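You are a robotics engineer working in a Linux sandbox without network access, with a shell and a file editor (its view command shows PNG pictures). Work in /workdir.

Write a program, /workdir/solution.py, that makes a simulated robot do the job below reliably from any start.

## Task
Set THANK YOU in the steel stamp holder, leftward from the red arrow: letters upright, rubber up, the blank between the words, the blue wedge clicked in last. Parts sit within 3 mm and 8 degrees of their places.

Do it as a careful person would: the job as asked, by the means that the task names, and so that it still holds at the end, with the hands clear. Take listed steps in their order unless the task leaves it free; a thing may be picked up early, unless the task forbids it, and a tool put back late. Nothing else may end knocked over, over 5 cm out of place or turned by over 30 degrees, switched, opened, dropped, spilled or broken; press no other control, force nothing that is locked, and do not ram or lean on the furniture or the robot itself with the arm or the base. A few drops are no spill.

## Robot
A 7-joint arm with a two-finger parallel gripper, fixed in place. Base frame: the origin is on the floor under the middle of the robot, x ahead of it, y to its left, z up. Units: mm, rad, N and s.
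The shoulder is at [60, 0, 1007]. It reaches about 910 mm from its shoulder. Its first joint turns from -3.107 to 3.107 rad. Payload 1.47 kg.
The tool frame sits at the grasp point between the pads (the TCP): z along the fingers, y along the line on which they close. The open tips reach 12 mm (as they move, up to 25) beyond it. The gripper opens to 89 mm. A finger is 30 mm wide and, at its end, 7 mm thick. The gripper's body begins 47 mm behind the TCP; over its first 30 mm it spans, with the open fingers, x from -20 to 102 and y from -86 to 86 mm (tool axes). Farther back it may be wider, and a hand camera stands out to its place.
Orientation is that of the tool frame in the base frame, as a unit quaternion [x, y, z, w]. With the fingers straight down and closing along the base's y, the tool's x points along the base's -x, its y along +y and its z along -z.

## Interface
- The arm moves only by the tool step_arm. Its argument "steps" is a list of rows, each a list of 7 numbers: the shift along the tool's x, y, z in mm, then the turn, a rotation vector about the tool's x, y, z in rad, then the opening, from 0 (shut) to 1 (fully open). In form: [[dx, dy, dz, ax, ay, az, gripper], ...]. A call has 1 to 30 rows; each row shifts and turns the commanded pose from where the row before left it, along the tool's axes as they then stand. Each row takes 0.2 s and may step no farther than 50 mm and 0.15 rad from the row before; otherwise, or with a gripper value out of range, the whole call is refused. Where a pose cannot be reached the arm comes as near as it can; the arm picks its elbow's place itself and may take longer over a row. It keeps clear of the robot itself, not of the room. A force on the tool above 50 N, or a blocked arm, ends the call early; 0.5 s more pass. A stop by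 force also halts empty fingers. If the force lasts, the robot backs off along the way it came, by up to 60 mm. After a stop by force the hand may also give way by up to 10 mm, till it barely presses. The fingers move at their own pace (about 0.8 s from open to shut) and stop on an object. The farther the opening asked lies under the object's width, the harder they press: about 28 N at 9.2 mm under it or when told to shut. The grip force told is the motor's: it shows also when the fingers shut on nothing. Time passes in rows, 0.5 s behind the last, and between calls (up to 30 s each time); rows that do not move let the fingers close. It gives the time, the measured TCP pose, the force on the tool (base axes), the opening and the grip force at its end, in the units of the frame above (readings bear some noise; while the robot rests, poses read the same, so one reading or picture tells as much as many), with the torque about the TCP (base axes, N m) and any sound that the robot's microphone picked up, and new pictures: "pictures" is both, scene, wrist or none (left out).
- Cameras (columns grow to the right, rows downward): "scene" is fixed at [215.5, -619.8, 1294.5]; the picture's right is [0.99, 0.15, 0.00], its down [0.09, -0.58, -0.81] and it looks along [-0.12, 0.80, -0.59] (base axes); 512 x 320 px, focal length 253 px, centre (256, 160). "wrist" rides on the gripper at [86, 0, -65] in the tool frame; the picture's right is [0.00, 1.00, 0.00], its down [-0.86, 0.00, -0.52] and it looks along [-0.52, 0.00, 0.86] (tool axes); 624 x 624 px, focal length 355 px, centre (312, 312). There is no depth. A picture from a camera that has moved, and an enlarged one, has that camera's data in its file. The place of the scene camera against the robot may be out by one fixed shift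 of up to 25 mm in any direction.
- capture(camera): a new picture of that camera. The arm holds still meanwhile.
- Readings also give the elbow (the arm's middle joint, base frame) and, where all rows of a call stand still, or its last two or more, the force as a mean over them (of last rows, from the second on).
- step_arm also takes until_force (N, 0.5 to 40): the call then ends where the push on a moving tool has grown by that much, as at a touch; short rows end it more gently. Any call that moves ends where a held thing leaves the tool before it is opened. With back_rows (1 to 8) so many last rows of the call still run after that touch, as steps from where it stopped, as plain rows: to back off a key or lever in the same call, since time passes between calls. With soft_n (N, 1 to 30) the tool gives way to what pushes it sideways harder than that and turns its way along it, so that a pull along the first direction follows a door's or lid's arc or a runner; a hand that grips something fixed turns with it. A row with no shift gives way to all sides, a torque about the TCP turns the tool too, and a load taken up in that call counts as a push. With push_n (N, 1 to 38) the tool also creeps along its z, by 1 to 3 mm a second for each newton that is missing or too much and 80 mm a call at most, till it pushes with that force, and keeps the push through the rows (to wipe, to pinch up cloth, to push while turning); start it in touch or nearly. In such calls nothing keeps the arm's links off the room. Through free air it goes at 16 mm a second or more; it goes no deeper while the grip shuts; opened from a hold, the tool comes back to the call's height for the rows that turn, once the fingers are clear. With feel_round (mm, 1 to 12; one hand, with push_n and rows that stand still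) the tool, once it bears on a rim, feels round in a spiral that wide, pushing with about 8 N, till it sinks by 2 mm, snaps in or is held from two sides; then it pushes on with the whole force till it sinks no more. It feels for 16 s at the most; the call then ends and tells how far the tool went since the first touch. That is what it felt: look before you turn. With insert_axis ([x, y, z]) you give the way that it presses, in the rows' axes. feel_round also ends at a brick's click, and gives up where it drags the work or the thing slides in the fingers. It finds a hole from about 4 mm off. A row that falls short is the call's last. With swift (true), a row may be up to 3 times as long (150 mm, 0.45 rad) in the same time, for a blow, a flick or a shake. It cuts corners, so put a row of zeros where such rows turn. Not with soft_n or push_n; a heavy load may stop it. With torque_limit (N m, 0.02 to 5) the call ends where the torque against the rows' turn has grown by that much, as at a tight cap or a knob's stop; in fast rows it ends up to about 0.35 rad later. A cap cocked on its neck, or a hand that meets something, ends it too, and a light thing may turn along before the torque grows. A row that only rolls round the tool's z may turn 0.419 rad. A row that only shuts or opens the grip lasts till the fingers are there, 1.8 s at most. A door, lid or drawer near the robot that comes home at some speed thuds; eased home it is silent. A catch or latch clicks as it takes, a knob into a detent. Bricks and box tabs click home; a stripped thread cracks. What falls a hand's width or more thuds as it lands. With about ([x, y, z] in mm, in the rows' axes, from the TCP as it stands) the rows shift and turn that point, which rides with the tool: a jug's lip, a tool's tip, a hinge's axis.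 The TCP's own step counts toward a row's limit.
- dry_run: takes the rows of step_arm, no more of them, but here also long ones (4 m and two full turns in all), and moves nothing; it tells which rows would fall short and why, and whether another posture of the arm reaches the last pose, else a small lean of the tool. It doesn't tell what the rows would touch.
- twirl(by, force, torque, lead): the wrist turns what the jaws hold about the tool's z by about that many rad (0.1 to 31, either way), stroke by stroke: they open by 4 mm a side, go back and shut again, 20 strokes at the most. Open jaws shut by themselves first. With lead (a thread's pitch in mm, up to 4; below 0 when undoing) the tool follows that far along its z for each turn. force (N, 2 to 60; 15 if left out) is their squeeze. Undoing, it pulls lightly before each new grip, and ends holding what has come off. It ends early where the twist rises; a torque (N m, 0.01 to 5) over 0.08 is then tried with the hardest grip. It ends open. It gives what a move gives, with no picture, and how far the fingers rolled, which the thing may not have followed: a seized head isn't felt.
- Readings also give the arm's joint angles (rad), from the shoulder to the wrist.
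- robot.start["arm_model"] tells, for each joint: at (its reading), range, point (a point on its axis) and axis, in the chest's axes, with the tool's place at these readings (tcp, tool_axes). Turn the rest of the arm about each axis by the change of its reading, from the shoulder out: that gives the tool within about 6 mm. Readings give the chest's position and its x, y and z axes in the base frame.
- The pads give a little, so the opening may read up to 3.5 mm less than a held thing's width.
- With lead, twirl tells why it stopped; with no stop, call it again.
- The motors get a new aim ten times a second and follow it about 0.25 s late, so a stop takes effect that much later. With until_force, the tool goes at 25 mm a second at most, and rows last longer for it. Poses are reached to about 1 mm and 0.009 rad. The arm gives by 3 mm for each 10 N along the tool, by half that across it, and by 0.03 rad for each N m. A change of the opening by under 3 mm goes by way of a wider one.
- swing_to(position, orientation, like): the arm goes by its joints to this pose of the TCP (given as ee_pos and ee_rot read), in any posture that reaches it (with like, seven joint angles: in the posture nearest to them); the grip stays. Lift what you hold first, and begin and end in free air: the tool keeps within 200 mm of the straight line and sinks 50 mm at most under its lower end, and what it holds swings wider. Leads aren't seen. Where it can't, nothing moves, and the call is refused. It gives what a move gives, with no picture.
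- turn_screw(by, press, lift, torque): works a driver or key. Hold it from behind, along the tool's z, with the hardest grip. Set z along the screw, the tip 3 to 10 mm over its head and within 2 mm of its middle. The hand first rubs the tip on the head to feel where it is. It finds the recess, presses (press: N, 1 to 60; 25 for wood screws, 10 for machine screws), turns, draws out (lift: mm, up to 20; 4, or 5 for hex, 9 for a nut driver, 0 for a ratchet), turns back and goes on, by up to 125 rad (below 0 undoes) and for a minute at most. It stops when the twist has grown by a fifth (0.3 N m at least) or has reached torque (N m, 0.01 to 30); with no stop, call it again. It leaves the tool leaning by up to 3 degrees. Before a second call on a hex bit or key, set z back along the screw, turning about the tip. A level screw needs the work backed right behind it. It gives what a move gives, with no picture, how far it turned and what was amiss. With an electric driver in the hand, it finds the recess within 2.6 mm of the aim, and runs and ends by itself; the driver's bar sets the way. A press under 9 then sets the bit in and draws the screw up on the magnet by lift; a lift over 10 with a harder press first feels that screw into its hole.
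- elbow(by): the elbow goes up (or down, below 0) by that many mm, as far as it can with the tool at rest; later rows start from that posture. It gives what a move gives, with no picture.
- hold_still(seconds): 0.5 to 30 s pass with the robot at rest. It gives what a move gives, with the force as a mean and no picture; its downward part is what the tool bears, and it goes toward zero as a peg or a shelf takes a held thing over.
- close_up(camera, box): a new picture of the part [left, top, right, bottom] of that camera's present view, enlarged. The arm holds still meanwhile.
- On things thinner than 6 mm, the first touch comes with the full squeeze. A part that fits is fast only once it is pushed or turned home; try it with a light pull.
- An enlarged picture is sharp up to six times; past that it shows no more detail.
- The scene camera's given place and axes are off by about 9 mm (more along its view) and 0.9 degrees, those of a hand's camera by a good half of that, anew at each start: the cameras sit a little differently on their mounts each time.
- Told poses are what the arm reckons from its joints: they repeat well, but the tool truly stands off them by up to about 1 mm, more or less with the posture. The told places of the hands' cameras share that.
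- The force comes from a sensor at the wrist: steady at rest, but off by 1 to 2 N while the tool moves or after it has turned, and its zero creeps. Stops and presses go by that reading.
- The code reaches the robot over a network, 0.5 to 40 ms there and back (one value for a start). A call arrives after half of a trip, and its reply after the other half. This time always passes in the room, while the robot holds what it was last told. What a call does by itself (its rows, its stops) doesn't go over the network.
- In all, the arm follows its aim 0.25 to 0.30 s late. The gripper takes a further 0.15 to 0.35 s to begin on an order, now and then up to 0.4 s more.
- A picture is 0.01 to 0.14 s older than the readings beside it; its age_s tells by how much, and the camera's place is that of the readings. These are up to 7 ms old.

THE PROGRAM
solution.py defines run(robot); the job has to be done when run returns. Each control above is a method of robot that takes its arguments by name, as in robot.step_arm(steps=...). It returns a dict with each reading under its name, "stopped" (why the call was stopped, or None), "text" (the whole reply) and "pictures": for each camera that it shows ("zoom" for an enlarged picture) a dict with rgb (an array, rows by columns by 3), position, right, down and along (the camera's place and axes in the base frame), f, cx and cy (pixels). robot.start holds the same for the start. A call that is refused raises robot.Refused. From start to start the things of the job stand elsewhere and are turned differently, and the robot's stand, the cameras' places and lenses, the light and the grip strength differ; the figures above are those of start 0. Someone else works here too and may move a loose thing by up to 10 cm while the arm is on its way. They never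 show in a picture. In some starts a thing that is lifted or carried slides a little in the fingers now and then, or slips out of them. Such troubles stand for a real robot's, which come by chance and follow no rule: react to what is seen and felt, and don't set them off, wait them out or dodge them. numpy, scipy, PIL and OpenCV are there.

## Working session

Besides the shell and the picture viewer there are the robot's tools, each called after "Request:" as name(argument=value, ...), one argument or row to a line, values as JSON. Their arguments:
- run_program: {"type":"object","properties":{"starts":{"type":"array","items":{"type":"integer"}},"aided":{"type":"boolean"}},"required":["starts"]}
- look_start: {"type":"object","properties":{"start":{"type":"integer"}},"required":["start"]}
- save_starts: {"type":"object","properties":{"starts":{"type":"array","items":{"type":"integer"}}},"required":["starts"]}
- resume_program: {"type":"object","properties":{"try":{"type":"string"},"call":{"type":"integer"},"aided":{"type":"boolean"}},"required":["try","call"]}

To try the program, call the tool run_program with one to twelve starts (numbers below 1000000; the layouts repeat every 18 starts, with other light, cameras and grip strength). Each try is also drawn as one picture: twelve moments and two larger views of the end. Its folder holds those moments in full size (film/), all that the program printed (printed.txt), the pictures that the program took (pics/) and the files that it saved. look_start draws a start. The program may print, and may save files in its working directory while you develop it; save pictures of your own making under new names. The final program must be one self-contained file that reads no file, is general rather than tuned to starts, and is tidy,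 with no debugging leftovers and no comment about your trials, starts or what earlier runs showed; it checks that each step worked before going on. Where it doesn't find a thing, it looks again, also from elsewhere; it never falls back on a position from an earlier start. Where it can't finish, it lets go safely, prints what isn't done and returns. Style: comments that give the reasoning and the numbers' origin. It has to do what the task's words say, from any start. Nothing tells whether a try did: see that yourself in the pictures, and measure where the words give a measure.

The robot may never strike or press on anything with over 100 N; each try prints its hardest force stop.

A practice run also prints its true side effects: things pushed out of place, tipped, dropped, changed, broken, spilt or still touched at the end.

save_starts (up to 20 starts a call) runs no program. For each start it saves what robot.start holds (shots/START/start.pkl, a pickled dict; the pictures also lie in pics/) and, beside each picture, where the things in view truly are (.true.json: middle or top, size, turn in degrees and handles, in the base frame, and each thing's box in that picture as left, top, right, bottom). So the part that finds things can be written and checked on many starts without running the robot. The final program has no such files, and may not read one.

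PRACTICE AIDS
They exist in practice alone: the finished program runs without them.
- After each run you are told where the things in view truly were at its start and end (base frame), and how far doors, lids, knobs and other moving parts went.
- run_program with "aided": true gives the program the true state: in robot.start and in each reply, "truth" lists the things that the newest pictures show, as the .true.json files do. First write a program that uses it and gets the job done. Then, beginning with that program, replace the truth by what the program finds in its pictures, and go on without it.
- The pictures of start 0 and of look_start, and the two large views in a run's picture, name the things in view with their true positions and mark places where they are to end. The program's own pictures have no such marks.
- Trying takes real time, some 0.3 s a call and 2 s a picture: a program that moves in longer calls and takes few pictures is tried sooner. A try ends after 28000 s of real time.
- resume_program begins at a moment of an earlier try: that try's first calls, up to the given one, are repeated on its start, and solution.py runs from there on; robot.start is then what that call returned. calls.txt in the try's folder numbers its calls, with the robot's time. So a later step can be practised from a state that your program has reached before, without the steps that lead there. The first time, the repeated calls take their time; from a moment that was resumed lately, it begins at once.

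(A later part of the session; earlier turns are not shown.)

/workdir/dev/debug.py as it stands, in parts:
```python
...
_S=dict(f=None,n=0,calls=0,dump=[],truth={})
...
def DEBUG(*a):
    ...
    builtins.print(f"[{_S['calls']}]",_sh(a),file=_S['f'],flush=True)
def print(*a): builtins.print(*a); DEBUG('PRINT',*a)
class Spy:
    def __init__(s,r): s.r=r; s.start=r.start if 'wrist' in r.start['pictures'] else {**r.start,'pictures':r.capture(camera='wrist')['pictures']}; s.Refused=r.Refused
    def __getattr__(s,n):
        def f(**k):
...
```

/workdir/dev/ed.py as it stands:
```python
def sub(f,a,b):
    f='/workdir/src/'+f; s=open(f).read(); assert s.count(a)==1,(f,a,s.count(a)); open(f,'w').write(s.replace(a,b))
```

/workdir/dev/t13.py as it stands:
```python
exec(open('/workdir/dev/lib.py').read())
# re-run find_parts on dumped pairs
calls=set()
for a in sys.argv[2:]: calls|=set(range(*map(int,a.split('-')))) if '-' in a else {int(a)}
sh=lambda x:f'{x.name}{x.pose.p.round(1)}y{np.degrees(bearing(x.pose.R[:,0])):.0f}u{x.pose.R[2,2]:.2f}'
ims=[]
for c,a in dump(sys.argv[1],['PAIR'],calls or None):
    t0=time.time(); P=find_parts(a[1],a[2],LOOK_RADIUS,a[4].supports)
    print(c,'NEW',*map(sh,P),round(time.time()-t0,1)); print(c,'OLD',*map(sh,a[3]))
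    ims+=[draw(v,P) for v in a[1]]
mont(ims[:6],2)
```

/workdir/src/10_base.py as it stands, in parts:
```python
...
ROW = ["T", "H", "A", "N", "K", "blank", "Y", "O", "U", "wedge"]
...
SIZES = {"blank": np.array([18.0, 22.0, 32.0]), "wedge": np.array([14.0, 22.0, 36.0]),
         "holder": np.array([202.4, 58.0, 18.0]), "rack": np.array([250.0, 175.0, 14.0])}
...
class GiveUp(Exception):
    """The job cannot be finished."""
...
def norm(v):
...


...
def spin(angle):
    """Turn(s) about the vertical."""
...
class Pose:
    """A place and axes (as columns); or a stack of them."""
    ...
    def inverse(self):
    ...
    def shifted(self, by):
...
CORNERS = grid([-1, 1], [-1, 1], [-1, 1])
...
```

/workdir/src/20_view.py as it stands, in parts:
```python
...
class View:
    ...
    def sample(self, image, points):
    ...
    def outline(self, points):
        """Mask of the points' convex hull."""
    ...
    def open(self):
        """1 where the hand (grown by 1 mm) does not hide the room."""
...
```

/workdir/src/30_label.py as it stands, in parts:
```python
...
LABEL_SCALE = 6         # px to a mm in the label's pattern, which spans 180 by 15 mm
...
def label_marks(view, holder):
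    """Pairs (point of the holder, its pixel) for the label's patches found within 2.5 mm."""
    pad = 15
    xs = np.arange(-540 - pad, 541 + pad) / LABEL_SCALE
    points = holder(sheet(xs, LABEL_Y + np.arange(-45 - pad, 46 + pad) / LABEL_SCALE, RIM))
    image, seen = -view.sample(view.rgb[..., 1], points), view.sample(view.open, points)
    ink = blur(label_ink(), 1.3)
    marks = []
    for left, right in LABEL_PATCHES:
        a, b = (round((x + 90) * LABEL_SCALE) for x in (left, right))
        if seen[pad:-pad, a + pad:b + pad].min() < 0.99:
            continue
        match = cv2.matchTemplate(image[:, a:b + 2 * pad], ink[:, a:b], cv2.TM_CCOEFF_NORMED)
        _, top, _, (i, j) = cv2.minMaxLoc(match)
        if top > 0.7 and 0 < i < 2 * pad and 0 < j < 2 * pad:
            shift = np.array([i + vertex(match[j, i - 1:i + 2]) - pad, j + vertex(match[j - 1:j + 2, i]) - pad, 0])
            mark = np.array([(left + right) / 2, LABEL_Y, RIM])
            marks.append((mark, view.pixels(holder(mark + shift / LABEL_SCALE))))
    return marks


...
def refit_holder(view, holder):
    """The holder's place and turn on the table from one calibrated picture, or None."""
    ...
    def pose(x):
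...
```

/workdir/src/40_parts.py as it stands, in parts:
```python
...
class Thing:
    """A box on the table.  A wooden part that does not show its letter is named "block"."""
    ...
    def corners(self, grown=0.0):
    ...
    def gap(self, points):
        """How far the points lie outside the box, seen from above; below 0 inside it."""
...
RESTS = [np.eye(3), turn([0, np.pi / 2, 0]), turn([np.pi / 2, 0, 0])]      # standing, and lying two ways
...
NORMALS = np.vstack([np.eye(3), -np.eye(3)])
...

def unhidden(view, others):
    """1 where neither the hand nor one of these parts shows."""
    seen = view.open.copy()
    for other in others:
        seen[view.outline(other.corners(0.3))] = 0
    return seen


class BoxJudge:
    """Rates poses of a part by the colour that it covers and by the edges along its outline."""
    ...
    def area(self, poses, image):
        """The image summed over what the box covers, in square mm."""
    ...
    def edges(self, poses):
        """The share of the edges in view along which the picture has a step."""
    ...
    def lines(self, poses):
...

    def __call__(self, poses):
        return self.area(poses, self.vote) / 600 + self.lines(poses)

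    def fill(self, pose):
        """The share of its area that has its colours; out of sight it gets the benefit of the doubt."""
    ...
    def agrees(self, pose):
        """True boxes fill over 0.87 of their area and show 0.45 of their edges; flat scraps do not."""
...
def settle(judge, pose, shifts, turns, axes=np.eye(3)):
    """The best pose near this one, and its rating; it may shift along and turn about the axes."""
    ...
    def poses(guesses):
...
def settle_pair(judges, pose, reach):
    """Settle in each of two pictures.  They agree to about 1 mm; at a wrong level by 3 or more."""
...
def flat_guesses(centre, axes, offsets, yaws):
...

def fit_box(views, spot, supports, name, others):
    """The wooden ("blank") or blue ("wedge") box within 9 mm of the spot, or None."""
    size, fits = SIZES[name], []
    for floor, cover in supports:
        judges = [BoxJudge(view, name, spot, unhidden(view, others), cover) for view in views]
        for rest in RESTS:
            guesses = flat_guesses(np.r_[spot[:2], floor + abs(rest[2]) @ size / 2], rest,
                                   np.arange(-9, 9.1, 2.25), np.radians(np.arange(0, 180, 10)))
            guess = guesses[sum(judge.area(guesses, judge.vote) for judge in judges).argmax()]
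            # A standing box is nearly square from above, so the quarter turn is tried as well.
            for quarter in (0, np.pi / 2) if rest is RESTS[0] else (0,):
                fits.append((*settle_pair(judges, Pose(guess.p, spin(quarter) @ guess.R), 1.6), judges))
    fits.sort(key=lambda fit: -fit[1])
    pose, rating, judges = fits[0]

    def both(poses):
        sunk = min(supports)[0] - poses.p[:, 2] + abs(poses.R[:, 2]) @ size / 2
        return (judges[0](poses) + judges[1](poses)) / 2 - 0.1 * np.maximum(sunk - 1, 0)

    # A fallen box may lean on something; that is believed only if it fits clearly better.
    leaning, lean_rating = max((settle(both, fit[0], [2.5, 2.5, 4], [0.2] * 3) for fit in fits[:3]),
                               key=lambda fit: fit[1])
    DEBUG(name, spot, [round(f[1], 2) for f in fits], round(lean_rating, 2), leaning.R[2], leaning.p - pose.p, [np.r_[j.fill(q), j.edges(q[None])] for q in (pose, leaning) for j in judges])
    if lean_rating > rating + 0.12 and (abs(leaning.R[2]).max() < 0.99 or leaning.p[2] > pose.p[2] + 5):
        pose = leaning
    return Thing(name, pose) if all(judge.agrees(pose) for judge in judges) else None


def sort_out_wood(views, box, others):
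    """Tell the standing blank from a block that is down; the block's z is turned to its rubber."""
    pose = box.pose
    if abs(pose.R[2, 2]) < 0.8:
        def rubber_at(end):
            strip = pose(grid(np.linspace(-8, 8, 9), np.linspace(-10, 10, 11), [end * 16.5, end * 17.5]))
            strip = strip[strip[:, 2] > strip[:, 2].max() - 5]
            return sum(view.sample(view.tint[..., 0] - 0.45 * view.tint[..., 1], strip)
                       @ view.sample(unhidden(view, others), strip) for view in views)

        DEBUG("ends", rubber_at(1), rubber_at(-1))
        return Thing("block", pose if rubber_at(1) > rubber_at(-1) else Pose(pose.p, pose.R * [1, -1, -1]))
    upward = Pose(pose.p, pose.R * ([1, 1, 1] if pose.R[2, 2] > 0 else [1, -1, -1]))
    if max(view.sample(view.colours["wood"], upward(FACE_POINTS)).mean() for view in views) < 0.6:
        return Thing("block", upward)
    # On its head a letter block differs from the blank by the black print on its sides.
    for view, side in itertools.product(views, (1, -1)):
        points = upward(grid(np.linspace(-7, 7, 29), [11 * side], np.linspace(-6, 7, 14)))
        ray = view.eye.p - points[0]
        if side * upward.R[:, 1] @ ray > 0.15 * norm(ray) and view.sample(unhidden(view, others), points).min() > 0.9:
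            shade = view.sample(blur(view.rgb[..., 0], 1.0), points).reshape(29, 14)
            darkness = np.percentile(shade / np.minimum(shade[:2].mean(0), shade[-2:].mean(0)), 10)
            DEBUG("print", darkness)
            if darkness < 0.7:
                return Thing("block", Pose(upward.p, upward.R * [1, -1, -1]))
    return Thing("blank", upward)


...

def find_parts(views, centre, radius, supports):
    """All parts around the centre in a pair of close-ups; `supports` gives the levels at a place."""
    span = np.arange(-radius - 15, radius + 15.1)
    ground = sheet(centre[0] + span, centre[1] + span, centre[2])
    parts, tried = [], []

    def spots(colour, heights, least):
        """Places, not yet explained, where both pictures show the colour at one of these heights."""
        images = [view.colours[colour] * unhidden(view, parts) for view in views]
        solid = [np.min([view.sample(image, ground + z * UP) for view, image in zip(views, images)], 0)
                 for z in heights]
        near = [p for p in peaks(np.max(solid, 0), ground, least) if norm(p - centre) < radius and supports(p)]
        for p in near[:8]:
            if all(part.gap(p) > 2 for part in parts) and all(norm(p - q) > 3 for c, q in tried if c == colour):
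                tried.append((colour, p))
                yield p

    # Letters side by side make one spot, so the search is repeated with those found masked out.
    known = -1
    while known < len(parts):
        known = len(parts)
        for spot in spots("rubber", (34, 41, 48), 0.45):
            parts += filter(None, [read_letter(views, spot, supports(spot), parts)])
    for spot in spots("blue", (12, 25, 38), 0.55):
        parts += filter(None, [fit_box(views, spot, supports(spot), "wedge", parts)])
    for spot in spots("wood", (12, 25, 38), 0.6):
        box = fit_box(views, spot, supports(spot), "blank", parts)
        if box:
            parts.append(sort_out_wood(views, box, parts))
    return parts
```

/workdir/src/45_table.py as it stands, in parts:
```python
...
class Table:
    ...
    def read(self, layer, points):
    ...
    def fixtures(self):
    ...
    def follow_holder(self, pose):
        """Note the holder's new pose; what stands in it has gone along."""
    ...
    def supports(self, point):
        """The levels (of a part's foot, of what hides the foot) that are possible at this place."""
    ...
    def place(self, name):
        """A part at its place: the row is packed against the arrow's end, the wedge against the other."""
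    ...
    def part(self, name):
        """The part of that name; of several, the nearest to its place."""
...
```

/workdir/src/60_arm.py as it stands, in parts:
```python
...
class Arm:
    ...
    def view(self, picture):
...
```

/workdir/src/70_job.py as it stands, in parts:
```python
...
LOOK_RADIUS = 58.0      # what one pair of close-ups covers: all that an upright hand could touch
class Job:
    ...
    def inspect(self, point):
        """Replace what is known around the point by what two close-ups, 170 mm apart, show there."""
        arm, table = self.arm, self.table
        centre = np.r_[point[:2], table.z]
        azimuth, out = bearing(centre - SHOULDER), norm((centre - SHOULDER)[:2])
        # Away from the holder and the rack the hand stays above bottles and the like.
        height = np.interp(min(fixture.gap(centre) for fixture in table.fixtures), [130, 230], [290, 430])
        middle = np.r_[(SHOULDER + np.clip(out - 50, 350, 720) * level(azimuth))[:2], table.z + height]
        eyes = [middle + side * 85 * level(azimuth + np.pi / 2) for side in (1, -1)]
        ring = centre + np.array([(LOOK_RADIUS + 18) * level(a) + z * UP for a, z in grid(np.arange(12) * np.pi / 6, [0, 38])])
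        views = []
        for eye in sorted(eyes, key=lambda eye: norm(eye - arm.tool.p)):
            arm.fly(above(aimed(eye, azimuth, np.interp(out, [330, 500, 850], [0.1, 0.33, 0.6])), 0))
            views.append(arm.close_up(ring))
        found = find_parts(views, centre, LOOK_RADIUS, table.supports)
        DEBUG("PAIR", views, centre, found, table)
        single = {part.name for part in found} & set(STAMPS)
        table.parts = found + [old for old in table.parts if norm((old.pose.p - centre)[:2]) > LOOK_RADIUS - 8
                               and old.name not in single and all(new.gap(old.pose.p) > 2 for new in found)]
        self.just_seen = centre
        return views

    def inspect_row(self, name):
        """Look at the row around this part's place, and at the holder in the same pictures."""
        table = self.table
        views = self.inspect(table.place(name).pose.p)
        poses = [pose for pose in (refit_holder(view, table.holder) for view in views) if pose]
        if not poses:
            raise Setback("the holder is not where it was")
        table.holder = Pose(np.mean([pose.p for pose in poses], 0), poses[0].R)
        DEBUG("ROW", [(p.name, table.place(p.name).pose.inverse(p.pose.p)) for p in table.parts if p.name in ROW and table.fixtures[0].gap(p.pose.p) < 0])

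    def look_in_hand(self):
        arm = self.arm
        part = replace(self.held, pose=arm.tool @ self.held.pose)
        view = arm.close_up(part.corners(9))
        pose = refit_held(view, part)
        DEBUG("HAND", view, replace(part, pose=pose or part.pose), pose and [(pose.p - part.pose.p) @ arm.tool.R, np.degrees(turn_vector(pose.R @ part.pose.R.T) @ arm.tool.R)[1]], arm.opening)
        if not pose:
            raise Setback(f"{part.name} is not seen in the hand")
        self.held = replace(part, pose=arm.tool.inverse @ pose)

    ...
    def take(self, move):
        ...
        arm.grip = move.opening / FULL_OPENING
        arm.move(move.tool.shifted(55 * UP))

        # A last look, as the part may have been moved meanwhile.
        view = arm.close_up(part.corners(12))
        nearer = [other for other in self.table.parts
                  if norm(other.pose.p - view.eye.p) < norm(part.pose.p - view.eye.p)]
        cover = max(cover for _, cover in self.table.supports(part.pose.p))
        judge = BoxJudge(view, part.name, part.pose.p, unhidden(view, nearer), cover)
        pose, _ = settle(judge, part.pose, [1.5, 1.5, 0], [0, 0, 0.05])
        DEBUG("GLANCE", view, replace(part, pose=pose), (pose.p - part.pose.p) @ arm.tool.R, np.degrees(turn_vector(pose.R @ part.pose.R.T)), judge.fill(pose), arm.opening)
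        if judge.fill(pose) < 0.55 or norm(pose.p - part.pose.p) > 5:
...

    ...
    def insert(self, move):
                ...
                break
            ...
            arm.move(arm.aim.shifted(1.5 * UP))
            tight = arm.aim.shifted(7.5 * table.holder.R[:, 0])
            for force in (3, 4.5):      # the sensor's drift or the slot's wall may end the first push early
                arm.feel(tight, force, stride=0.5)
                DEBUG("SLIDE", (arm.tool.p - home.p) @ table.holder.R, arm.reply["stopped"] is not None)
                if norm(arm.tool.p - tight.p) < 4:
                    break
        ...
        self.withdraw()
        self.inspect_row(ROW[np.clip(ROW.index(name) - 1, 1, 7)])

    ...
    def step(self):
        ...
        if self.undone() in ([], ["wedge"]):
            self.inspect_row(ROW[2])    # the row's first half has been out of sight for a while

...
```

View /workdir/dev/a.png

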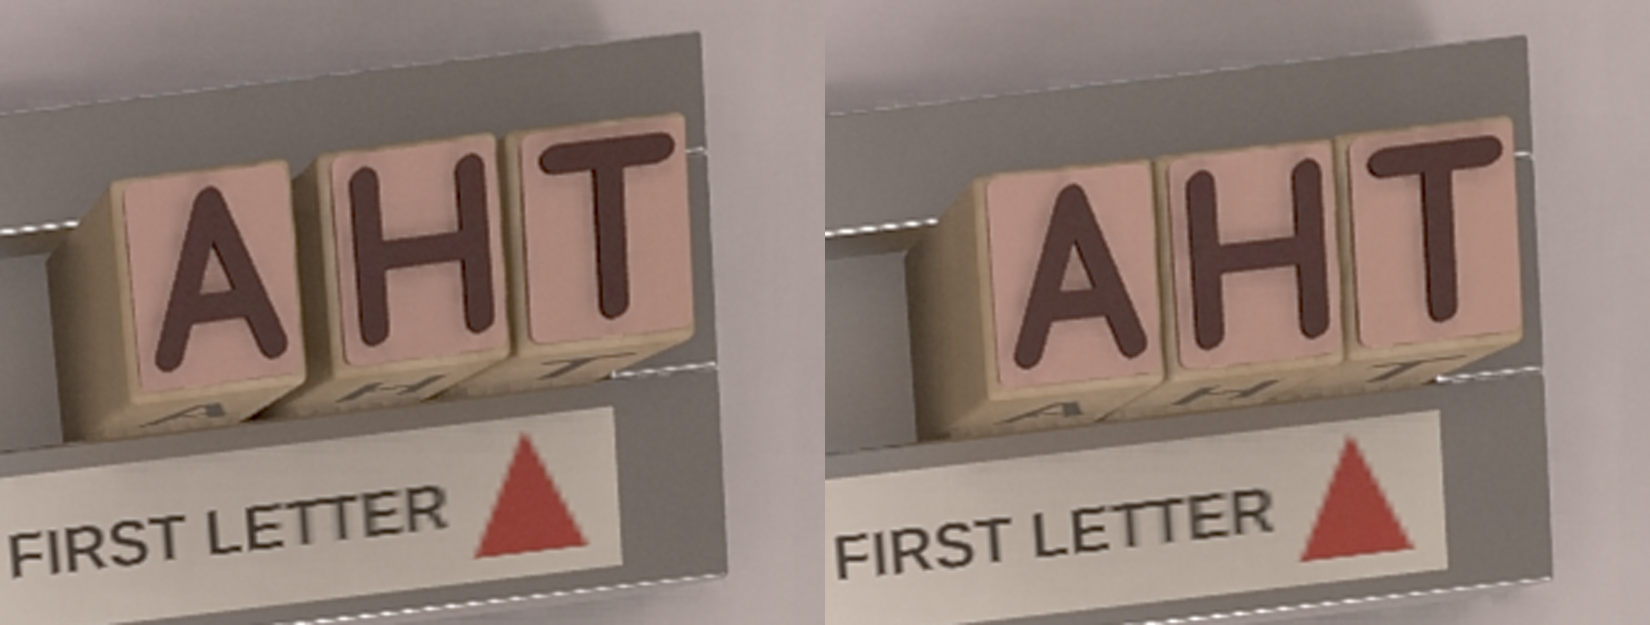

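```bash
cd /workdir && python - <<'EOF'
exec(open('dev/ed.py').read())
sub('40_parts.py','''def unhidden(view, others):
    """1 where neither the hand nor one of these parts shows."""
    seen = view.open.copy()
    for other in others:
        seen[view.outline(other.corners(0.3))] = 0
    return seen
''','''def unhidden(view, others, near=None):
    """1 where neither the hand nor a top of these parts shows, nor a side in front of `near`."""
    seen = view.open.copy()
    for other, normal in itertools.product(others, NORMALS):
        side, outward = other.corners(0.3)[CORNERS @ normal > 0], other.pose.R @ normal
        hides = outward[2] > 0.7 or near is not None and outward @ (near - side[0]) < 0
        if hides and outward @ (view.eye.p - side[0]) > 0:
            seen[view.outline(side)] = 0
    return seen
''')
sub('40_parts.py','BoxJudge(view, name, spot, unhidden(view, others), cover)','BoxJudge(view, name, spot, unhidden(view, others, spot), cover)')
sub('40_parts.py','@ view.sample(unhidden(view, others), strip) for view in views)','@ view.sample(unhidden(view, others, pose.p), strip) for view in views)')
sub('40_parts.py','''        if side * upward.R[:, 1] @ ray > 0.15 * norm(ray) and view.sample(unhidden(view, others), points).min() > 0.9:''','''        seen = view.sample(unhidden(view, others, pose.p), points).min() > 0.9
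        if seen and side * upward.R[:, 1] @ ray > 0.15 * norm(ray):''')
sub('70_job.py','unhidden(view, nearer), cover)','unhidden(view, nearer, part.pose.p), cover)')
sub('40_parts.py','''    def spots(colour, heights, least):''','''    def spots(colour, heights, least, reach):''')
sub('40_parts.py','if norm(p - centre) < radius and supports(p)]','if norm(p - centre) < reach]')
sub('40_parts.py','spots("rubber", (34, 41, 48), 0.45):','spots("rubber", (34, 41, 48), 0.45, radius + 9):')
sub('40_parts.py','spots("blue", (12, 25, 38), 0.55):','spots("blue", (12, 25, 38), 0.55, radius):')
sub('40_parts.py','spots("wood", (12, 25, 38), 0.6):','spots("wood", (12, 25, 38), 0.6, radius):')
sub('40_parts.py','''            parts.append(sort_out_wood(views, box, parts))
    return parts''','''            parts.append(sort_out_wood(views, box, parts))
    return [part for part in parts if norm((part.pose.p - centre)[:2]) < radius]''')
sub('40_parts.py','''    return Thing(name, pose) if all(judge.agrees(pose) for judge in judges) else None''','''    apart = all(other.gap(pose.p) > 3 or abs(other.pose.p[2] - pose.p[2]) > 15 for other in others)
    return Thing(name, pose) if apart and all(judge.agrees(pose) for judge in judges) else None''')
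sub('30_label.py','found within 2.5 mm."""\n    pad = 15','found within 4 mm."""\n    pad = 4 * LABEL_SCALE')
s=open('src/70_job.py').read()
a=s.index('    def inspect_row(self, name):'); b=s.index('    def look_in_hand(self):')
s=s[:a]+s[b:]
open('src/70_job.py','w').write(s)
sub('70_job.py','''        found = find_parts(views, centre, LOOK_RADIUS, table.supports)
''','''        # Parts in the slot are measured against the label in the same pictures.
        holders = [pose for pose in (refit_holder(view, table.holder) for view in views) if pose]
        if holders:
            table.follow_holder(Pose(np.mean([pose.p for pose in holders], 0), holders[0].R))
        found = find_parts(views, centre, LOOK_RADIUS, table.supports)
''')
sub('70_job.py','''        self.just_seen = centre
        return views
''','''        self.just_seen = centre
        if holders: DEBUG("ROW", len(holders), [(p.name, table.place(p.name).pose.inverse(p.pose.p)[:2].round(1)) for p in table.parts if p.name in ROW and table.fixtures[0].gap(p.pose.p) < 0])
''')
sub('70_job.py','self.inspect_row(ROW[np.clip(ROW.index(name) - 1, 1, 7)])','self.inspect(table.place(ROW[np.clip(ROW.index(name) - 1, 1, 7)]).pose.p)')
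sub('70_job.py','''            self.inspect_row(ROW[2])    # the row's''','''            self.inspect(table.place("A").pose.p)       # the row's''')
sub('70_job.py','''            tight = arm.aim.shifted(7.5 * table.holder.R[:, 0])
''','''            beyond = 2.5 if name == "U" else 1.2      # more for the last, to clear the wedge's gap
            tight = arm.aim.shifted((beyond - entering) * table.holder.R[:, 0])
''')
sub('70_job.py','if norm(arm.tool.p - tight.p) < 4:','if norm(arm.tool.p - tight.p) < beyond + 0.8:')
s=open('dev/debug.py').read()
s=s.replace("def print(*a): builtins.print(*a); DEBUG('PRINT',*a)","""def print(*a):
    builtins.print(*a); DEBUG('PRINT',*a); _S.setdefault('p',[]).append(a)
    if _S['p'][-3:]==[a]*3: raise GiveUp('DEV: same setback thrice')""")
open('dev/debug.py','w').write(s)
EOF
python dev/t13.py 016_start6 218 291 319 | sed 's/  */ /g;s/array//g' | cut -c1-220 | grep -v "letter\|OLD";  python dev/t13.py 016_start7 39 43 158 224 252 305 338 353 357 1200-1280 | sed 's/  */ /g;s/array//g' | cut -c1-220| grep -v "letter\|OLD" | grep -B3 "NEW .*y"
```

```text
218 NEW K[611.9 238.7 790.1]y-88u1.00 1.9
 blank [484.81 429.24 759.14] [1.43, 1.43, 1.27, 1.22, 1.15, 1.13, 0.89, 0.82] 1.37 [-0.98 -0.02 -0.19] [-1.65 1.78 -4.52] [([0.98, 0.44]), ([1. , 0.6]), ([0.95, 0.64]), ([0.97, 0.58])]
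291 NEW N[511.1 401.1 782.1]y-46u1.00 A[523.9 388.3 782.1]y-46u1.00 K[498.8 414.1 782.1]y-46u1.00 H[536.4 375.3 782.1]y-46u1.00 4.5
 blank [482.81 424.06 759.14] [1.38, 1.36, 1.26, 1.12, 1.12, 1.02, 0.99, 0.82] 1.35 [-0.99 0.09 0.09] [-6.43 8.68 -6.06] [([1. , 0.39]), ([1. , 0.48]), ([1. , 0.57]), ([0.99, 0.68])]
319 NEW N[510.6 400.9 782.1]y-46u1.00 A[523.3 388.2 782.1]y-46u1.00 K[498.3 414. 782.1]y-46u1.00 Y[472.8 439.7 782.1]y-46u1.00 4.4
 blank [503.89 34.66 759.23] [1.67, 1.08, 0.96, 0.9] 1.68 [-0. 0.01 1. ] [ 0.07 -0.05 -0.28] [([1. , 0.77]), ([0.97, 0.79]), ([1. , 0.77]), ([0.97, 0.8 ])]
 print 1.0100348
 blank [538.89 72.66 759.23] [1.2, 1.17, 1.14, 1.11, 1.06, 1.05, 1.03, 1.0] 1.22 [ 0. -0. 1.] [ 1.09 -0.05 -2.77] [([0.94, 0.68]), ([0.93, 0.71]), ([0.99, 0.86]), ([0.97, 0.76])]
39 NEW A[471.4 68.1 776.2]y23u1.00 blank[504.1 35.5 775.2]y137u1.00 4.1
 blank [502.55 34.99 759.23] [1.66, 1.14, 1.01, 0.96] 1.66 [0. 0. 1.] [-0.01 0.01 -0.09] [([0.99, 0.8 ]), ([0.97, 0.76]), ([0.99, 0.8 ]), ([0.98, 0.76])]
 print 1.0117443
 blank [475.55 -20.01 759.23] [0.87, 0.84, 0.81, 0.57] 1.15 [0.61 0.77 0.19] [ 3.51 -3.25 6.48] [([0.93, 0.17]), ([0.65, 0.15]), ([0.94, 0.12]), ([0.64, 0.51])]
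43 NEW A[471.3 67.7 776.2]y22u1.00 blank[504. 35.1 775.2]y138u1.00 3.6
--
158 NEW 1.5
 blank [502.95 35.51 759.23] [1.55, 1.19, 1.04, 0.93] 1.54 [0. 0. 1.] [-0.07 0.05 0.41] [([0.94, 0.77]), ([0.94, 0.72]), ([0.95, 0.78]), ([0.94, 0.72])]
 print 0.95329106
224 NEW N[543. 75. 784.2]y-45u1.00 blank[504. 35.3 775.2]y138u1.00 2.5
252 NEW K[589.6 -56.3 776.2]y92u1.00 1.0
 blank [415.07 355.73 759.23] [1.45, 1.43, 1.31, 1.16, 1.15, 1.04, 0.89, 0.84] 1.48 [-0.01 -0.02 1. ] [-4.46 4.82 -5.72] [([1. , 0.61]), ([1. , 0.72]), ([1. , 0.71]), ([0.97, 0.77])]
305 NEW N[441.5 327.8 782.2]y135u1.00 A[454.2 315. 782.2]y-45u1.00 H[466.9 302.2 782.2]y135u1.00 K[429. 340.6 782.2]y-45u1.00 4.9
 blank [416.25 350.13 759.23] [1.36, 1.35, 1.26, 1.12, 1.07, 1.04, 0.94, 0.9] 1.37 [-1. -0. -0.06] [-4.84 3.74 9.66] [([1. , 0.62]), ([1. , 0.68]), ([1. , 0.66]), ([0.98, 0.69])]
338 NEW N[442.8 325.7 782.2]y-45u1.00 A[455.5 312.9 782.2]y-45u1.00 K[430.2 338.5 782.2]y-45u1.00 Y[404.6 364.2 782.2]y-45u1.00 blank[417.5 351.4 781.2]y134u1.00 4.4
 blank [414.87 349.25 759.23] [1.36, 1.31, 1.25, 1.11, 1.01, 1.0, 0.91, 0.75] 1.43 [-0.99 0.07 0.09] [ 3.32 -4.83 9.78] [([1. , 0.68]), ([1. , 0.61]), ([0.98, 0.76]), ([1. , 0.7])]
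353 NEW N[443.2 326.1 782.2]y-45u1.00 A[455.9 313.3 782.2]y-45u1.00 H[468.6 300.5 782.2]y-45u1.00 T[481.6 288. 782.2]y-45u1.00 Y[404.9 364.6 782.2]y-45u1.00 K[430.6 338.9 782.2]y-45u1.00 blank[418.1 351.6 781.2]y135u1.00
 blank [416.38 349.85 759.23] [1.37, 1.36, 1.27, 1.08, 1.01, 0.95, 0.91, 0.83] 1.46 [-0.99 0.07 -0.11] [ 0.08 -1.24 2.67] [([1. , 0.6]), ([1. , 0.71]), ([1. , 0.71]), ([0.98, 0.78])]
 ends 0.0 0.06375185
357 NEW K[430.4 338.7 782.2]y-45u1.00 Y[404.8 364.4 782.2]y-45u1.00 block[413.7 355.9 786.2]y135u-0.00 2.8
 blank [119.89 917.66 759.23] [0.81, 0.71, 0.4, 0.36] 1.11 [-0.95 -0.3 0.03] [ 2.82 -0.08 2.32] [([0.71, 0.43]), ([0.72, 0.43]), ([0.64, 0.4 ]), ([0.87, 0.66])]
1204 NEW 1.2
 blank [416.28 348.72 759.23] [1.35, 1.31, 1.24, 1.14, 1.09, 1.07, 1.07, 1.06] 1.44 [-0.99 0.05 0.16] [-6.65 5.15 9.72] [([1. , 0.69]), ([0.96, 0.7 ]), ([0.99, 0.73]), ([0.97, 0.69])]
1219 NEW N[444.4 324.5 782.2]y135u1.00 A[457.1 311.7 782.2]y-45u1.00 H[469.8 298.9 782.2]y-45u1.00 T[482.9 286.5 782.2]y-45u1.00 K[431.8 337.3 782.2]y-45u1.00 blank[419. 350.4 781.2]y135u1.00 4.6
1223 NEW U[735.3 39.5 776.2]y-159u1.00 0.5
1242 NEW U[242. 467.6 776.2]y-30u1.00 0.7
 blank [419.06 346.51 759.23] [1.36, 1.34, 1.25, 1.1, 1.09, 1.07, 0.96, 0.89] 1.45 [-0.99 0.06 -0.11] [-4.59 3.67 7.91] [([1. , 0.61]), ([1. , 0.68]), ([1. , 0.7]), ([0.98, 0.78])]
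1267 NEW O[395.1 373.9 782.2]y-45u1.00 K[433.2 335.6 782.2]y-45u1.00 U[382.4 386.8 782.2]y-45u1.00 Y[407.8 361.2 782.2]y-45u1.00 blank[420.9 348. 781.2]y134u1.00 4.2
```

```bash
cd /workdir && python - <<'EOF'
exec(open('dev/ed.py').read())
s=open('src/40_parts.py').read()
a=s.index('def fit_box('); b=s.index('def sort_out_wood')
s=s[:a]+'''def intrusion(poses, size, others, floor):
    """How deep a box in each pose would reach into another part or under the floor."""
    depths = [floor - poses.p[:, 2] + abs(poses.R[:, 2]) @ size / 2]
    for other in others:
        a, b = other.pose.inverse @ poses, poses.inverse @ other.pose
        depths.append(np.hstack([(other.size + abs(a.R) @ size) / 2 - abs(a.p),
                                 (size + abs(b.R) @ other.size) / 2 - abs(b.p)]).min(1))
    return np.max(depths, 0)


def fit_box(views, spot, supports, name, others):
    """The wooden ("blank") or blue ("wedge") box within 9 mm of the spot, or None."""
    size, fits = SIZES[name], []
    seen = [unhidden(view, others, spot) for view in views]

    def solid(*judges):
        return lambda poses: (np.mean([judge(poses) for judge in judges], 0)
                              - 0.1 * np.maximum(intrusion(poses, size, others, min(supports)[0]) - 0.7, 0))

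    for floor, cover in supports:
        judges = [BoxJudge(view, name, spot, mask, cover) for view, mask in zip(views, seen)]
        rough = solid(*(judge.colour for judge in judges))
        for rest in RESTS:
            guesses = flat_guesses(np.r_[spot[:2], floor + abs(rest[2]) @ size / 2], rest,
                                   np.arange(-9, 9.1, 2.25), np.radians(np.arange(0, 180, 10)))
            guess = guesses[rough(guesses).argmax()]
            # A standing box is nearly square from above, so the quarter turn is tried as well.
            for quarter in (0, np.pi / 2) if rest is RESTS[0] else (0,):
                fit = settle_pair([solid(judge) for judge in judges], Pose(guess.p, spin(quarter) @ guess.R), 1.6)
                fits.append((*fit, judges))
    fits.sort(key=lambda fit: -fit[1])
    pose, rating, judges = fits[0]

    # A fallen box may lean on something; that is believed only if it fits clearly better.
    leaning, lean_rating = max((settle(solid(*judges), fit[0], [2.5, 2.5, 4], [0.2] * 3) for fit in fits[:3]),
                               key=lambda fit: fit[1])
    DEBUG(name, spot, [round(f[1], 2) for f in fits], round(lean_rating, 2), leaning.R[2], leaning.p - pose.p, [np.r_[j.fill(q), j.edges(q[None])] for q in (pose, leaning) for j in judges])
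    if lean_rating > rating + 0.12 and (abs(leaning.R[2]).max() < 0.99 or leaning.p[2] > pose.p[2] + 5):
        pose = leaning
    return Thing(name, pose) if all(judge.agrees(pose) for judge in judges) else None


'''+s[b:]
open('src/40_parts.py','w').write(s)
sub('40_parts.py','''    def __call__(self, poses):
        return self.area(poses, self.vote) / 600 + self.lines(poses)
''','''    def colour(self, poses):
        return self.area(poses, self.vote) / 600

    def __call__(self, poses):
        return self.colour(poses) + self.lines(poses)
''')
EOF
f() { python dev/t13.py "$@" | sed 's/  */ /g;s/array//g;s/[A-Z]\[[^]]*\]y[-0-9]*u1.00/&/g' | cut -c1-260 | grep -v "letter\|OLD"; }; f 016_start6 291 319 330-345;  f 016_start7 305 338 353 357 1219 1267
```

```text
 blank [484.81 429.24 759.14] [1.43, 1.15, 0.97, 0.96, 0.96, 0.93, 0.92, 0.6] 1.28 [ 0.02 -0.04 1. ] [-0.45 -0.09 -0.07] [([0.99, 0.55]), ([0.97, 0.6 ]), ([1. , 0.69]), ([0.96, 0.49])]
 print 1.029136
 print 0.92319417
291 NEW N[511.1 401.1 782.1]y-46u1.00 A[523.9 388.3 782.1]y-46u1.00 K[498.8 414.1 782.1]y-46u1.00 H[536.4 375.3 782.1]y-46u1.00 blank[486.2 427.2 781.1]y134u1.00 4.7
 blank [482.81 424.06 759.14] [1.36, 1.01, 0.95, 0.82, 0.79, 0.75, 0.74, 0.58] 1.25 [-0.02 -0.04 1. ] [-0.18 -0.66 0.26] [([1. , 0.49]), ([1. , 0.54]), ([1. , 0.71]), ([0.97, 0.53])]
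 print 1.0394392
319 NEW N[510.6 400.9 782.1]y-46u1.00 A[523.3 388.2 782.1]y-46u1.00 K[498.3 414. 782.1]y-46u1.00 Y[472.8 439.7 782.1]y-46u1.00 blank[485.6 427.1 781.1]y134u1.00 4.4
 blank [482.74 423.79 759.14] [1.37, 1.03, 0.93, 0.92, 0.88, 0.86, 0.83, 0.78] 1.24 [-0.03 -0.02 1. ] [-0.09 -0.61 -0.19] [([1. , 0.6]), ([1. , 0.5]), ([0.98, 0.49]), ([1. , 0.72])]
 print 1.060817
 print 1.0290432
338 NEW N[511. 401.4 782.1]y-46u1.00 A[523.8 388.7 782.1]y-46u1.00 H[536.2 375.7 782.1]y-46u1.00 T[549. 362.9 782.1]y-46u1.00 Y[473.2 440.2 782.1]y-46u1.00 K[498.7 414.5 782.1]y-46u1.00 blank[486. 427.6 781.1]y134u1.00 5.7
 blank [483.65 424.26 759.14] [1.36, 1.07, 0.91, 0.89, 0.88, 0.88, 0.82, 0.77] 1.23 [ 0. -0.04 1. ] [-0.18 -0.8 1.15] [([1. , 0.49]), ([1. , 0.55]), ([1. , 0.68]), ([0.98, 0.52])]
342 NEW K[498.1 413.7 782.1]y-46u1.00 Y[472.7 439.4 782.1]y-46u1.00 blank[485.5 426.7 781.1]y134u1.00 2.9
 blank [415.07 355.73 759.23] [1.43, 1.08, 1.04, 1.02, 0.97, 0.92, 0.9, 0.89] 1.42 [0. 0. 1.] [ 0.02 0.16 -0.66] [([1. , 0.65]), ([0.98, 0.73]), ([1. , 0.69]), ([0.98, 0.74])]
305 NEW N[441.5 327.8 782.2]y135u1.00 A[454.2 315. 782.2]y-45u1.00 H[466.9 302.2 782.2]y135u1.00 K[429. 340.6 782.2]y-45u1.00 blank[416.3 353.5 781.2]y134u1.00 4.5
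 blank [416.25 350.13 759.23] [1.36, 1.04, 0.99, 0.91, 0.82, 0.77, 0.59, 0.57] 1.31 [-0. 0.02 1. ] [-0.28 -0.27 -0.3 ] [([1. , 0.62]), ([1. , 0.68]), ([1. , 0.67]), ([0.98, 0.67])]
338 NEW N[442.8 325.7 782.2]y-45u1.00 A[455.5 312.9 782.2]y-45u1.00 K[430.2 338.5 782.2]y-45u1.00 Y[404.6 364.2 782.2]y-45u1.00 blank[417.5 351.4 781.2]y134u1.00 4.4
 blank [414.87 349.25 759.23] [1.36, 1.07, 1.01, 0.88, 0.86, 0.81, 0.74, 0.73] 1.35 [0. 0.01 1. ] [-0.8 0.25 1.4 ] [([1. , 0.68]), ([1. , 0.62]), ([1. , 0.7]), ([1. , 0.69])]
353 NEW N[443.2 326.1 782.2]y-45u1.00 A[455.9 313.3 782.2]y-45u1.00 H[468.6 300.5 782.2]y-45u1.00 T[481.6 288. 782.2]y-45u1.00 Y[404.9 364.6 782.2]y-45u1.00 K[430.6 338.9 782.2]y-45u1.00 blank[418.1 351.5 781.2]y135u1.00 5.9
 blank [416.38 349.85 759.23] [1.36, 1.1, 0.93, 0.87, 0.87, 0.84, 0.84, 0.78] 1.37 [-0.02 0.02 1. ] [-0.44 -0.75 2.28] [([1. , 0.66]), ([1. , 0.73]), ([1. , 0.69]), ([0.97, 0.73])]
357 NEW K[430.4 338.7 782.2]y-45u1.00 Y[404.8 364.4 782.2]y-45u1.00 blank[417.8 351.6 781.2]y135u1.00 2.9
 blank [416.28 348.72 759.23] [1.35, 1.31, 1.14, 1.12, 1.09, 1.02, 1.02, 0.73] 1.44 [-0.99 0.05 0.15] [-6.63 5.17 9.7 ] [([1. , 0.68]), ([0.96, 0.7 ]), ([0.98, 0.73]), ([0.97, 0.69])]
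1219 NEW N[444.4 324.5 782.2]y135u1.00 A[457.1 311.7 782.2]y-45u1.00 H[469.8 298.9 782.2]y-45u1.00 T[482.9 286.5 782.2]y-45u1.00 K[431.8 337.3 782.2]y-45u1.00 blank[419. 350.4 781.2]y135u1.00 5.0
 blank [419.06 346.51 759.23] [1.36, 1.12, 0.93, 0.86, 0.84, 0.8, 0.79, 0.75] 1.36 [-0.02 0.02 1. ] [-0.52 -0.62 2.67] [([1. , 0.7]), ([1. , 0.74]), ([1. , 0.69]), ([0.97, 0.72])]
1267 NEW O[395.1 373.9 782.2]y-45u1.00 K[433.2 335.6 782.2]y-45u1.00 U[382.4 386.8 782.2]y-45u1.00 Y[407.8 361.2 782.2]y-45u1.00 blank[420.6 348.5 781.2]y135u1.00 4.0
```

```bash
cd /workdir && python - <<'EOF'
exec(open('dev/ed.py').read())
sub('40_parts.py','''def find_parts(views, centre, radius, supports):
    """All parts around the centre in a pair of close-ups; `supports` gives the levels at a place."""''','''def find_parts(views, centre, radius, table):
    """All parts within the radius of the centre, from a pair of close-ups."""''')
sub('40_parts.py','''    parts, tried = [], []
''','''    supports, tried = table.supports, []
    parts = [part for part in table.parts if norm((part.pose.p - centre)[:2]) > radius]
''')
sub('70_job.py','find_parts(views, centre, LOOK_RADIUS, table.supports)','find_parts(views, centre, LOOK_RADIUS, table)')
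EOF
sed -i 's/a\[4\].supports/a[4]/' dev/t13.py; cat src/*.py dev/debug.py > solution.py; sed -n '1240,1262p' runs/016_start7/calls.txt | tr '\n' ';'; grep -c REFUSED runs/016_start7/dbg.txt; awk -F'[][]' '$2<1267' runs/016_start7/dbg.txt | grep -c REFUSED
```

```text
1240 1712.9 s close_up;1241 1716.9 s step_arm;1242 1719.5 s swing_to;1243 1719.5 s capture;1244 1720.8 s swing_to;1245 1720.8 s capture;1246 1723.0 s swing_to;1247 1723.0 s capture;1248 1724.5 s swing_to;1249 1724.6 s capture;1250 1726.7 s swing_to;1251 1726.7 s capture;1252 1730.0 s swing_to;1253 1730.0 s close_up;1254 1733.1 s swing_to;1255 1733.2 s close_up;1256 1738.2 s swing_to;1257 1738.2 s close_up;1258 1740.5 s swing_to;1259 1740.5 s close_up;1260 1745.2 s swing_to;1261 1745.2 s close_up;1262 1747.0 s swing_to;49
27
```

Request:
run_program(
  starts=[6,0],
  aided=true,
)

```text
start 6: the program ran to its end; ended at 779 s after 482 calls; force stops 0; side effects: none; picture: runs/017_start6/film.png
truly, at the start (base frame, mm): letter t block middle [468.0, 251.0, 777.0], turned -119.0 degrees; letter h block middle [472.0, 197.0, 777.0], turned -57.0 degrees; letter a block middle [498.0, 300.0, 777.0], turned -165.0 degrees; letter n block middle [803.0, 93.0, 777.0], turned -38.0 degrees; letter k block middle [776.0, 58.0, 777.0], turned -132.0 degrees; blank stamp block middle [581.0, 85.0, 776.0], turned 48.0 degrees; letter y block middle [658.0, 13.0, 777.0], turned 36.0 degrees; letter o block middle [407.0, 331.0, 777.0], turned 150.0 degrees; letter u block middle [693.0, -16.0, 777.0], turned 12.0 degrees; blue wedge middle [816.0, 128.0, 767.0], turned 35.0 degrees; letter f block middle [546.0, 215.0, 785.0], turned -45.0 degrees; letter e block middle [658.0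, 191.0, 785.0], turned -45.0 degrees; letter stamp rack middle [658.0, 191.0, 767.0], turned -45.0 degrees; letter l block middle [667.0, 269.0, 785.0], turned -45.0 degrees; steel stamp holder middle [488.0, 417.0, 769.0], turned -45.0 degrees
truly, at the end (base frame, mm): letter t block middle [548.0, 364.0, 783.0], turned -45.0 degrees; letter h block middle [535.0, 377.0, 783.0], turned 135.0 degrees; letter a block middle [522.0, 390.0, 783.0], turned -45.0 degrees; letter n block middle [510.0, 402.0, 783.0], turned -45.0 degrees; letter k block middle [497.0, 415.0, 783.0], turned -45.0 degrees; blank stamp block middle [484.0, 428.0, 782.0], turned -45.0 degrees; letter y block middle [472.0, 441.0, 783.0], turned -45.0 degrees; letter o block middle [459.0, 454.0, 783.0], turned -45.0 degrees; letter u block middle [446.0, 467.0, 783.0], turned -45.0 degrees; blue wedge middle [433.0, 479.0, 784.0], turned 136.0 degrees; steel stamp holder middle [488.0, 418.0, 769.0], turned -45.0 degrees; letter f block middle [546.0, 215.0, 785.0], turned -45.0 degrees; letter l block middle [667.0, 269.0, 785.0], turned -45.0 degrees; inner tile bottom flap middle [667.0, 538.0, 763.0], turned to 12.1 degrees (shut 180.0, open 0.0); letter stamp rack middle [658.0, 191.0, 767.0], turned -45.0 degrees; inner tile left flap middle [669.0, 588.0, 763.0], turned to 16.1 degrees (shut 180.0, open 0.0)
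truly, parts that move: inner tile bottom flap turns from 180 (shut) to 0 (open) degrees: 12.1 at the start, 12.1 to 12.1 on the way, 12.1 at the end; inner tile left flap turns from 180 (shut) to 0 (open) degrees: 16.1 at the start, 16.1 to 16.1 on the way, 16.1 at the end; outer tile bottom flap turns from 180 (shut) to 0 (open) degrees: 10.1 at the start, 10.1 to 10.1 on the way, 10.1 at the end; outer tile right flap turns from 180 (shut) to 0 (open) degrees: 14.1 at the start, 14.1 to 14.1 on the way, 14.1 at the end
Looking again: a move fell short (stopped in row 12: the held thing left the tool; the commanded pose is now the measured one).
Looking again: a move fell short (stopped in row 18: the held thing left the tool; the commanded pose is now the measured one).
THANK YOU is set and the wedge has clicked in.

start 0: the program ran to its end; ended at 608 s after 375 calls; force stops 0; side effects: none; picture: runs/017_start0/film.png
truly, at the start (base frame, mm): letter t block middle [514.0, 37.0, 777.0], turned 134.0 degrees; letter h block middle [594.0, -19.0, 777.0], turned -66.0 degrees; letter a block middle [452.0, 71.0, 777.0], turned 176.0 degrees; letter n block middle [581.0, 33.0, 777.0], turned 76.0 degrees; letter k block middle [599.0, 238.0, 785.0], turned -45.0 degrees; blank stamp block middle [282.0, 323.0, 776.0], turned 116.0 degrees; letter y block middle [310.0, 241.0, 777.0], turned 154.0 degrees; letter o block middle [497.0, 340.0, 785.0], turned -45.0 degrees; letter u block middle [417.0, 121.0, 777.0], turned -79.0 degrees; blue wedge middle [640.0, 59.0, 778.0], turned -167.0 degrees; letter f block middle [410.0, 252.0, 785.0], turned -45.0 degrees
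truly, at the end (base frame, mm): letter t block middle [407.0, 364.0, 783.0], turned -45.0 degrees; letter h block middle [394.0, 377.0, 783.0], turned -45.0 degrees; letter a block middle [381.0, 390.0, 783.0], turned -45.0 degrees; letter n block middle [368.0, 402.0, 783.0], turned 135.0 degrees; letter k block middle [356.0, 415.0, 783.0], turned -45.0 degrees; blank stamp block middle [343.0, 427.0, 782.0], turned -45.0 degrees; letter y block middle [330.0, 440.0, 783.0], turned -45.0 degrees; letter o block middle [317.0, 453.0, 783.0], turned 135.0 degrees; letter u block middle [305.0, 466.0, 783.0], turned -45.0 degrees; blue wedge middle [292.0, 478.0, 784.0], turned -45.0 degrees; steel stamp holder middle [346.0, 417.0, 769.0], turned -45.0 degrees; letter f block middle [410.0, 252.0, 785.0], turned -45.0 degrees; letter l block middle [531.0, 306.0, 785.0], turned -45.0 degrees; letter e block middle [521.0, 228.0, 785.0], turned -45.0 degrees; letter stamp rack middle [521.0, 228.0, 767.0], turned -45.0 degrees; bread tile middle [551.0, 563.0, 762.0], turned -46.0 degrees
truly, parts that move: inner tile bottom flap turns from 180 (shut) to 0 (open) degrees: 12.1 at the start, 12.1 to 12.1 on the way, 12.1 at the end; inner tile left flap turns from 180 (shut) to 0 (open) degrees: 16.1 at the start, 16.1 to 16.1 on the way, 16.1 at the end; outer tile bottom flap turns from 180 (shut) to 0 (open) degrees: 10.1 at the start, 10.1 to 10.1 on the way, 10.1 at the end
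THANK YOU is set and the wedge has clicked in.
```

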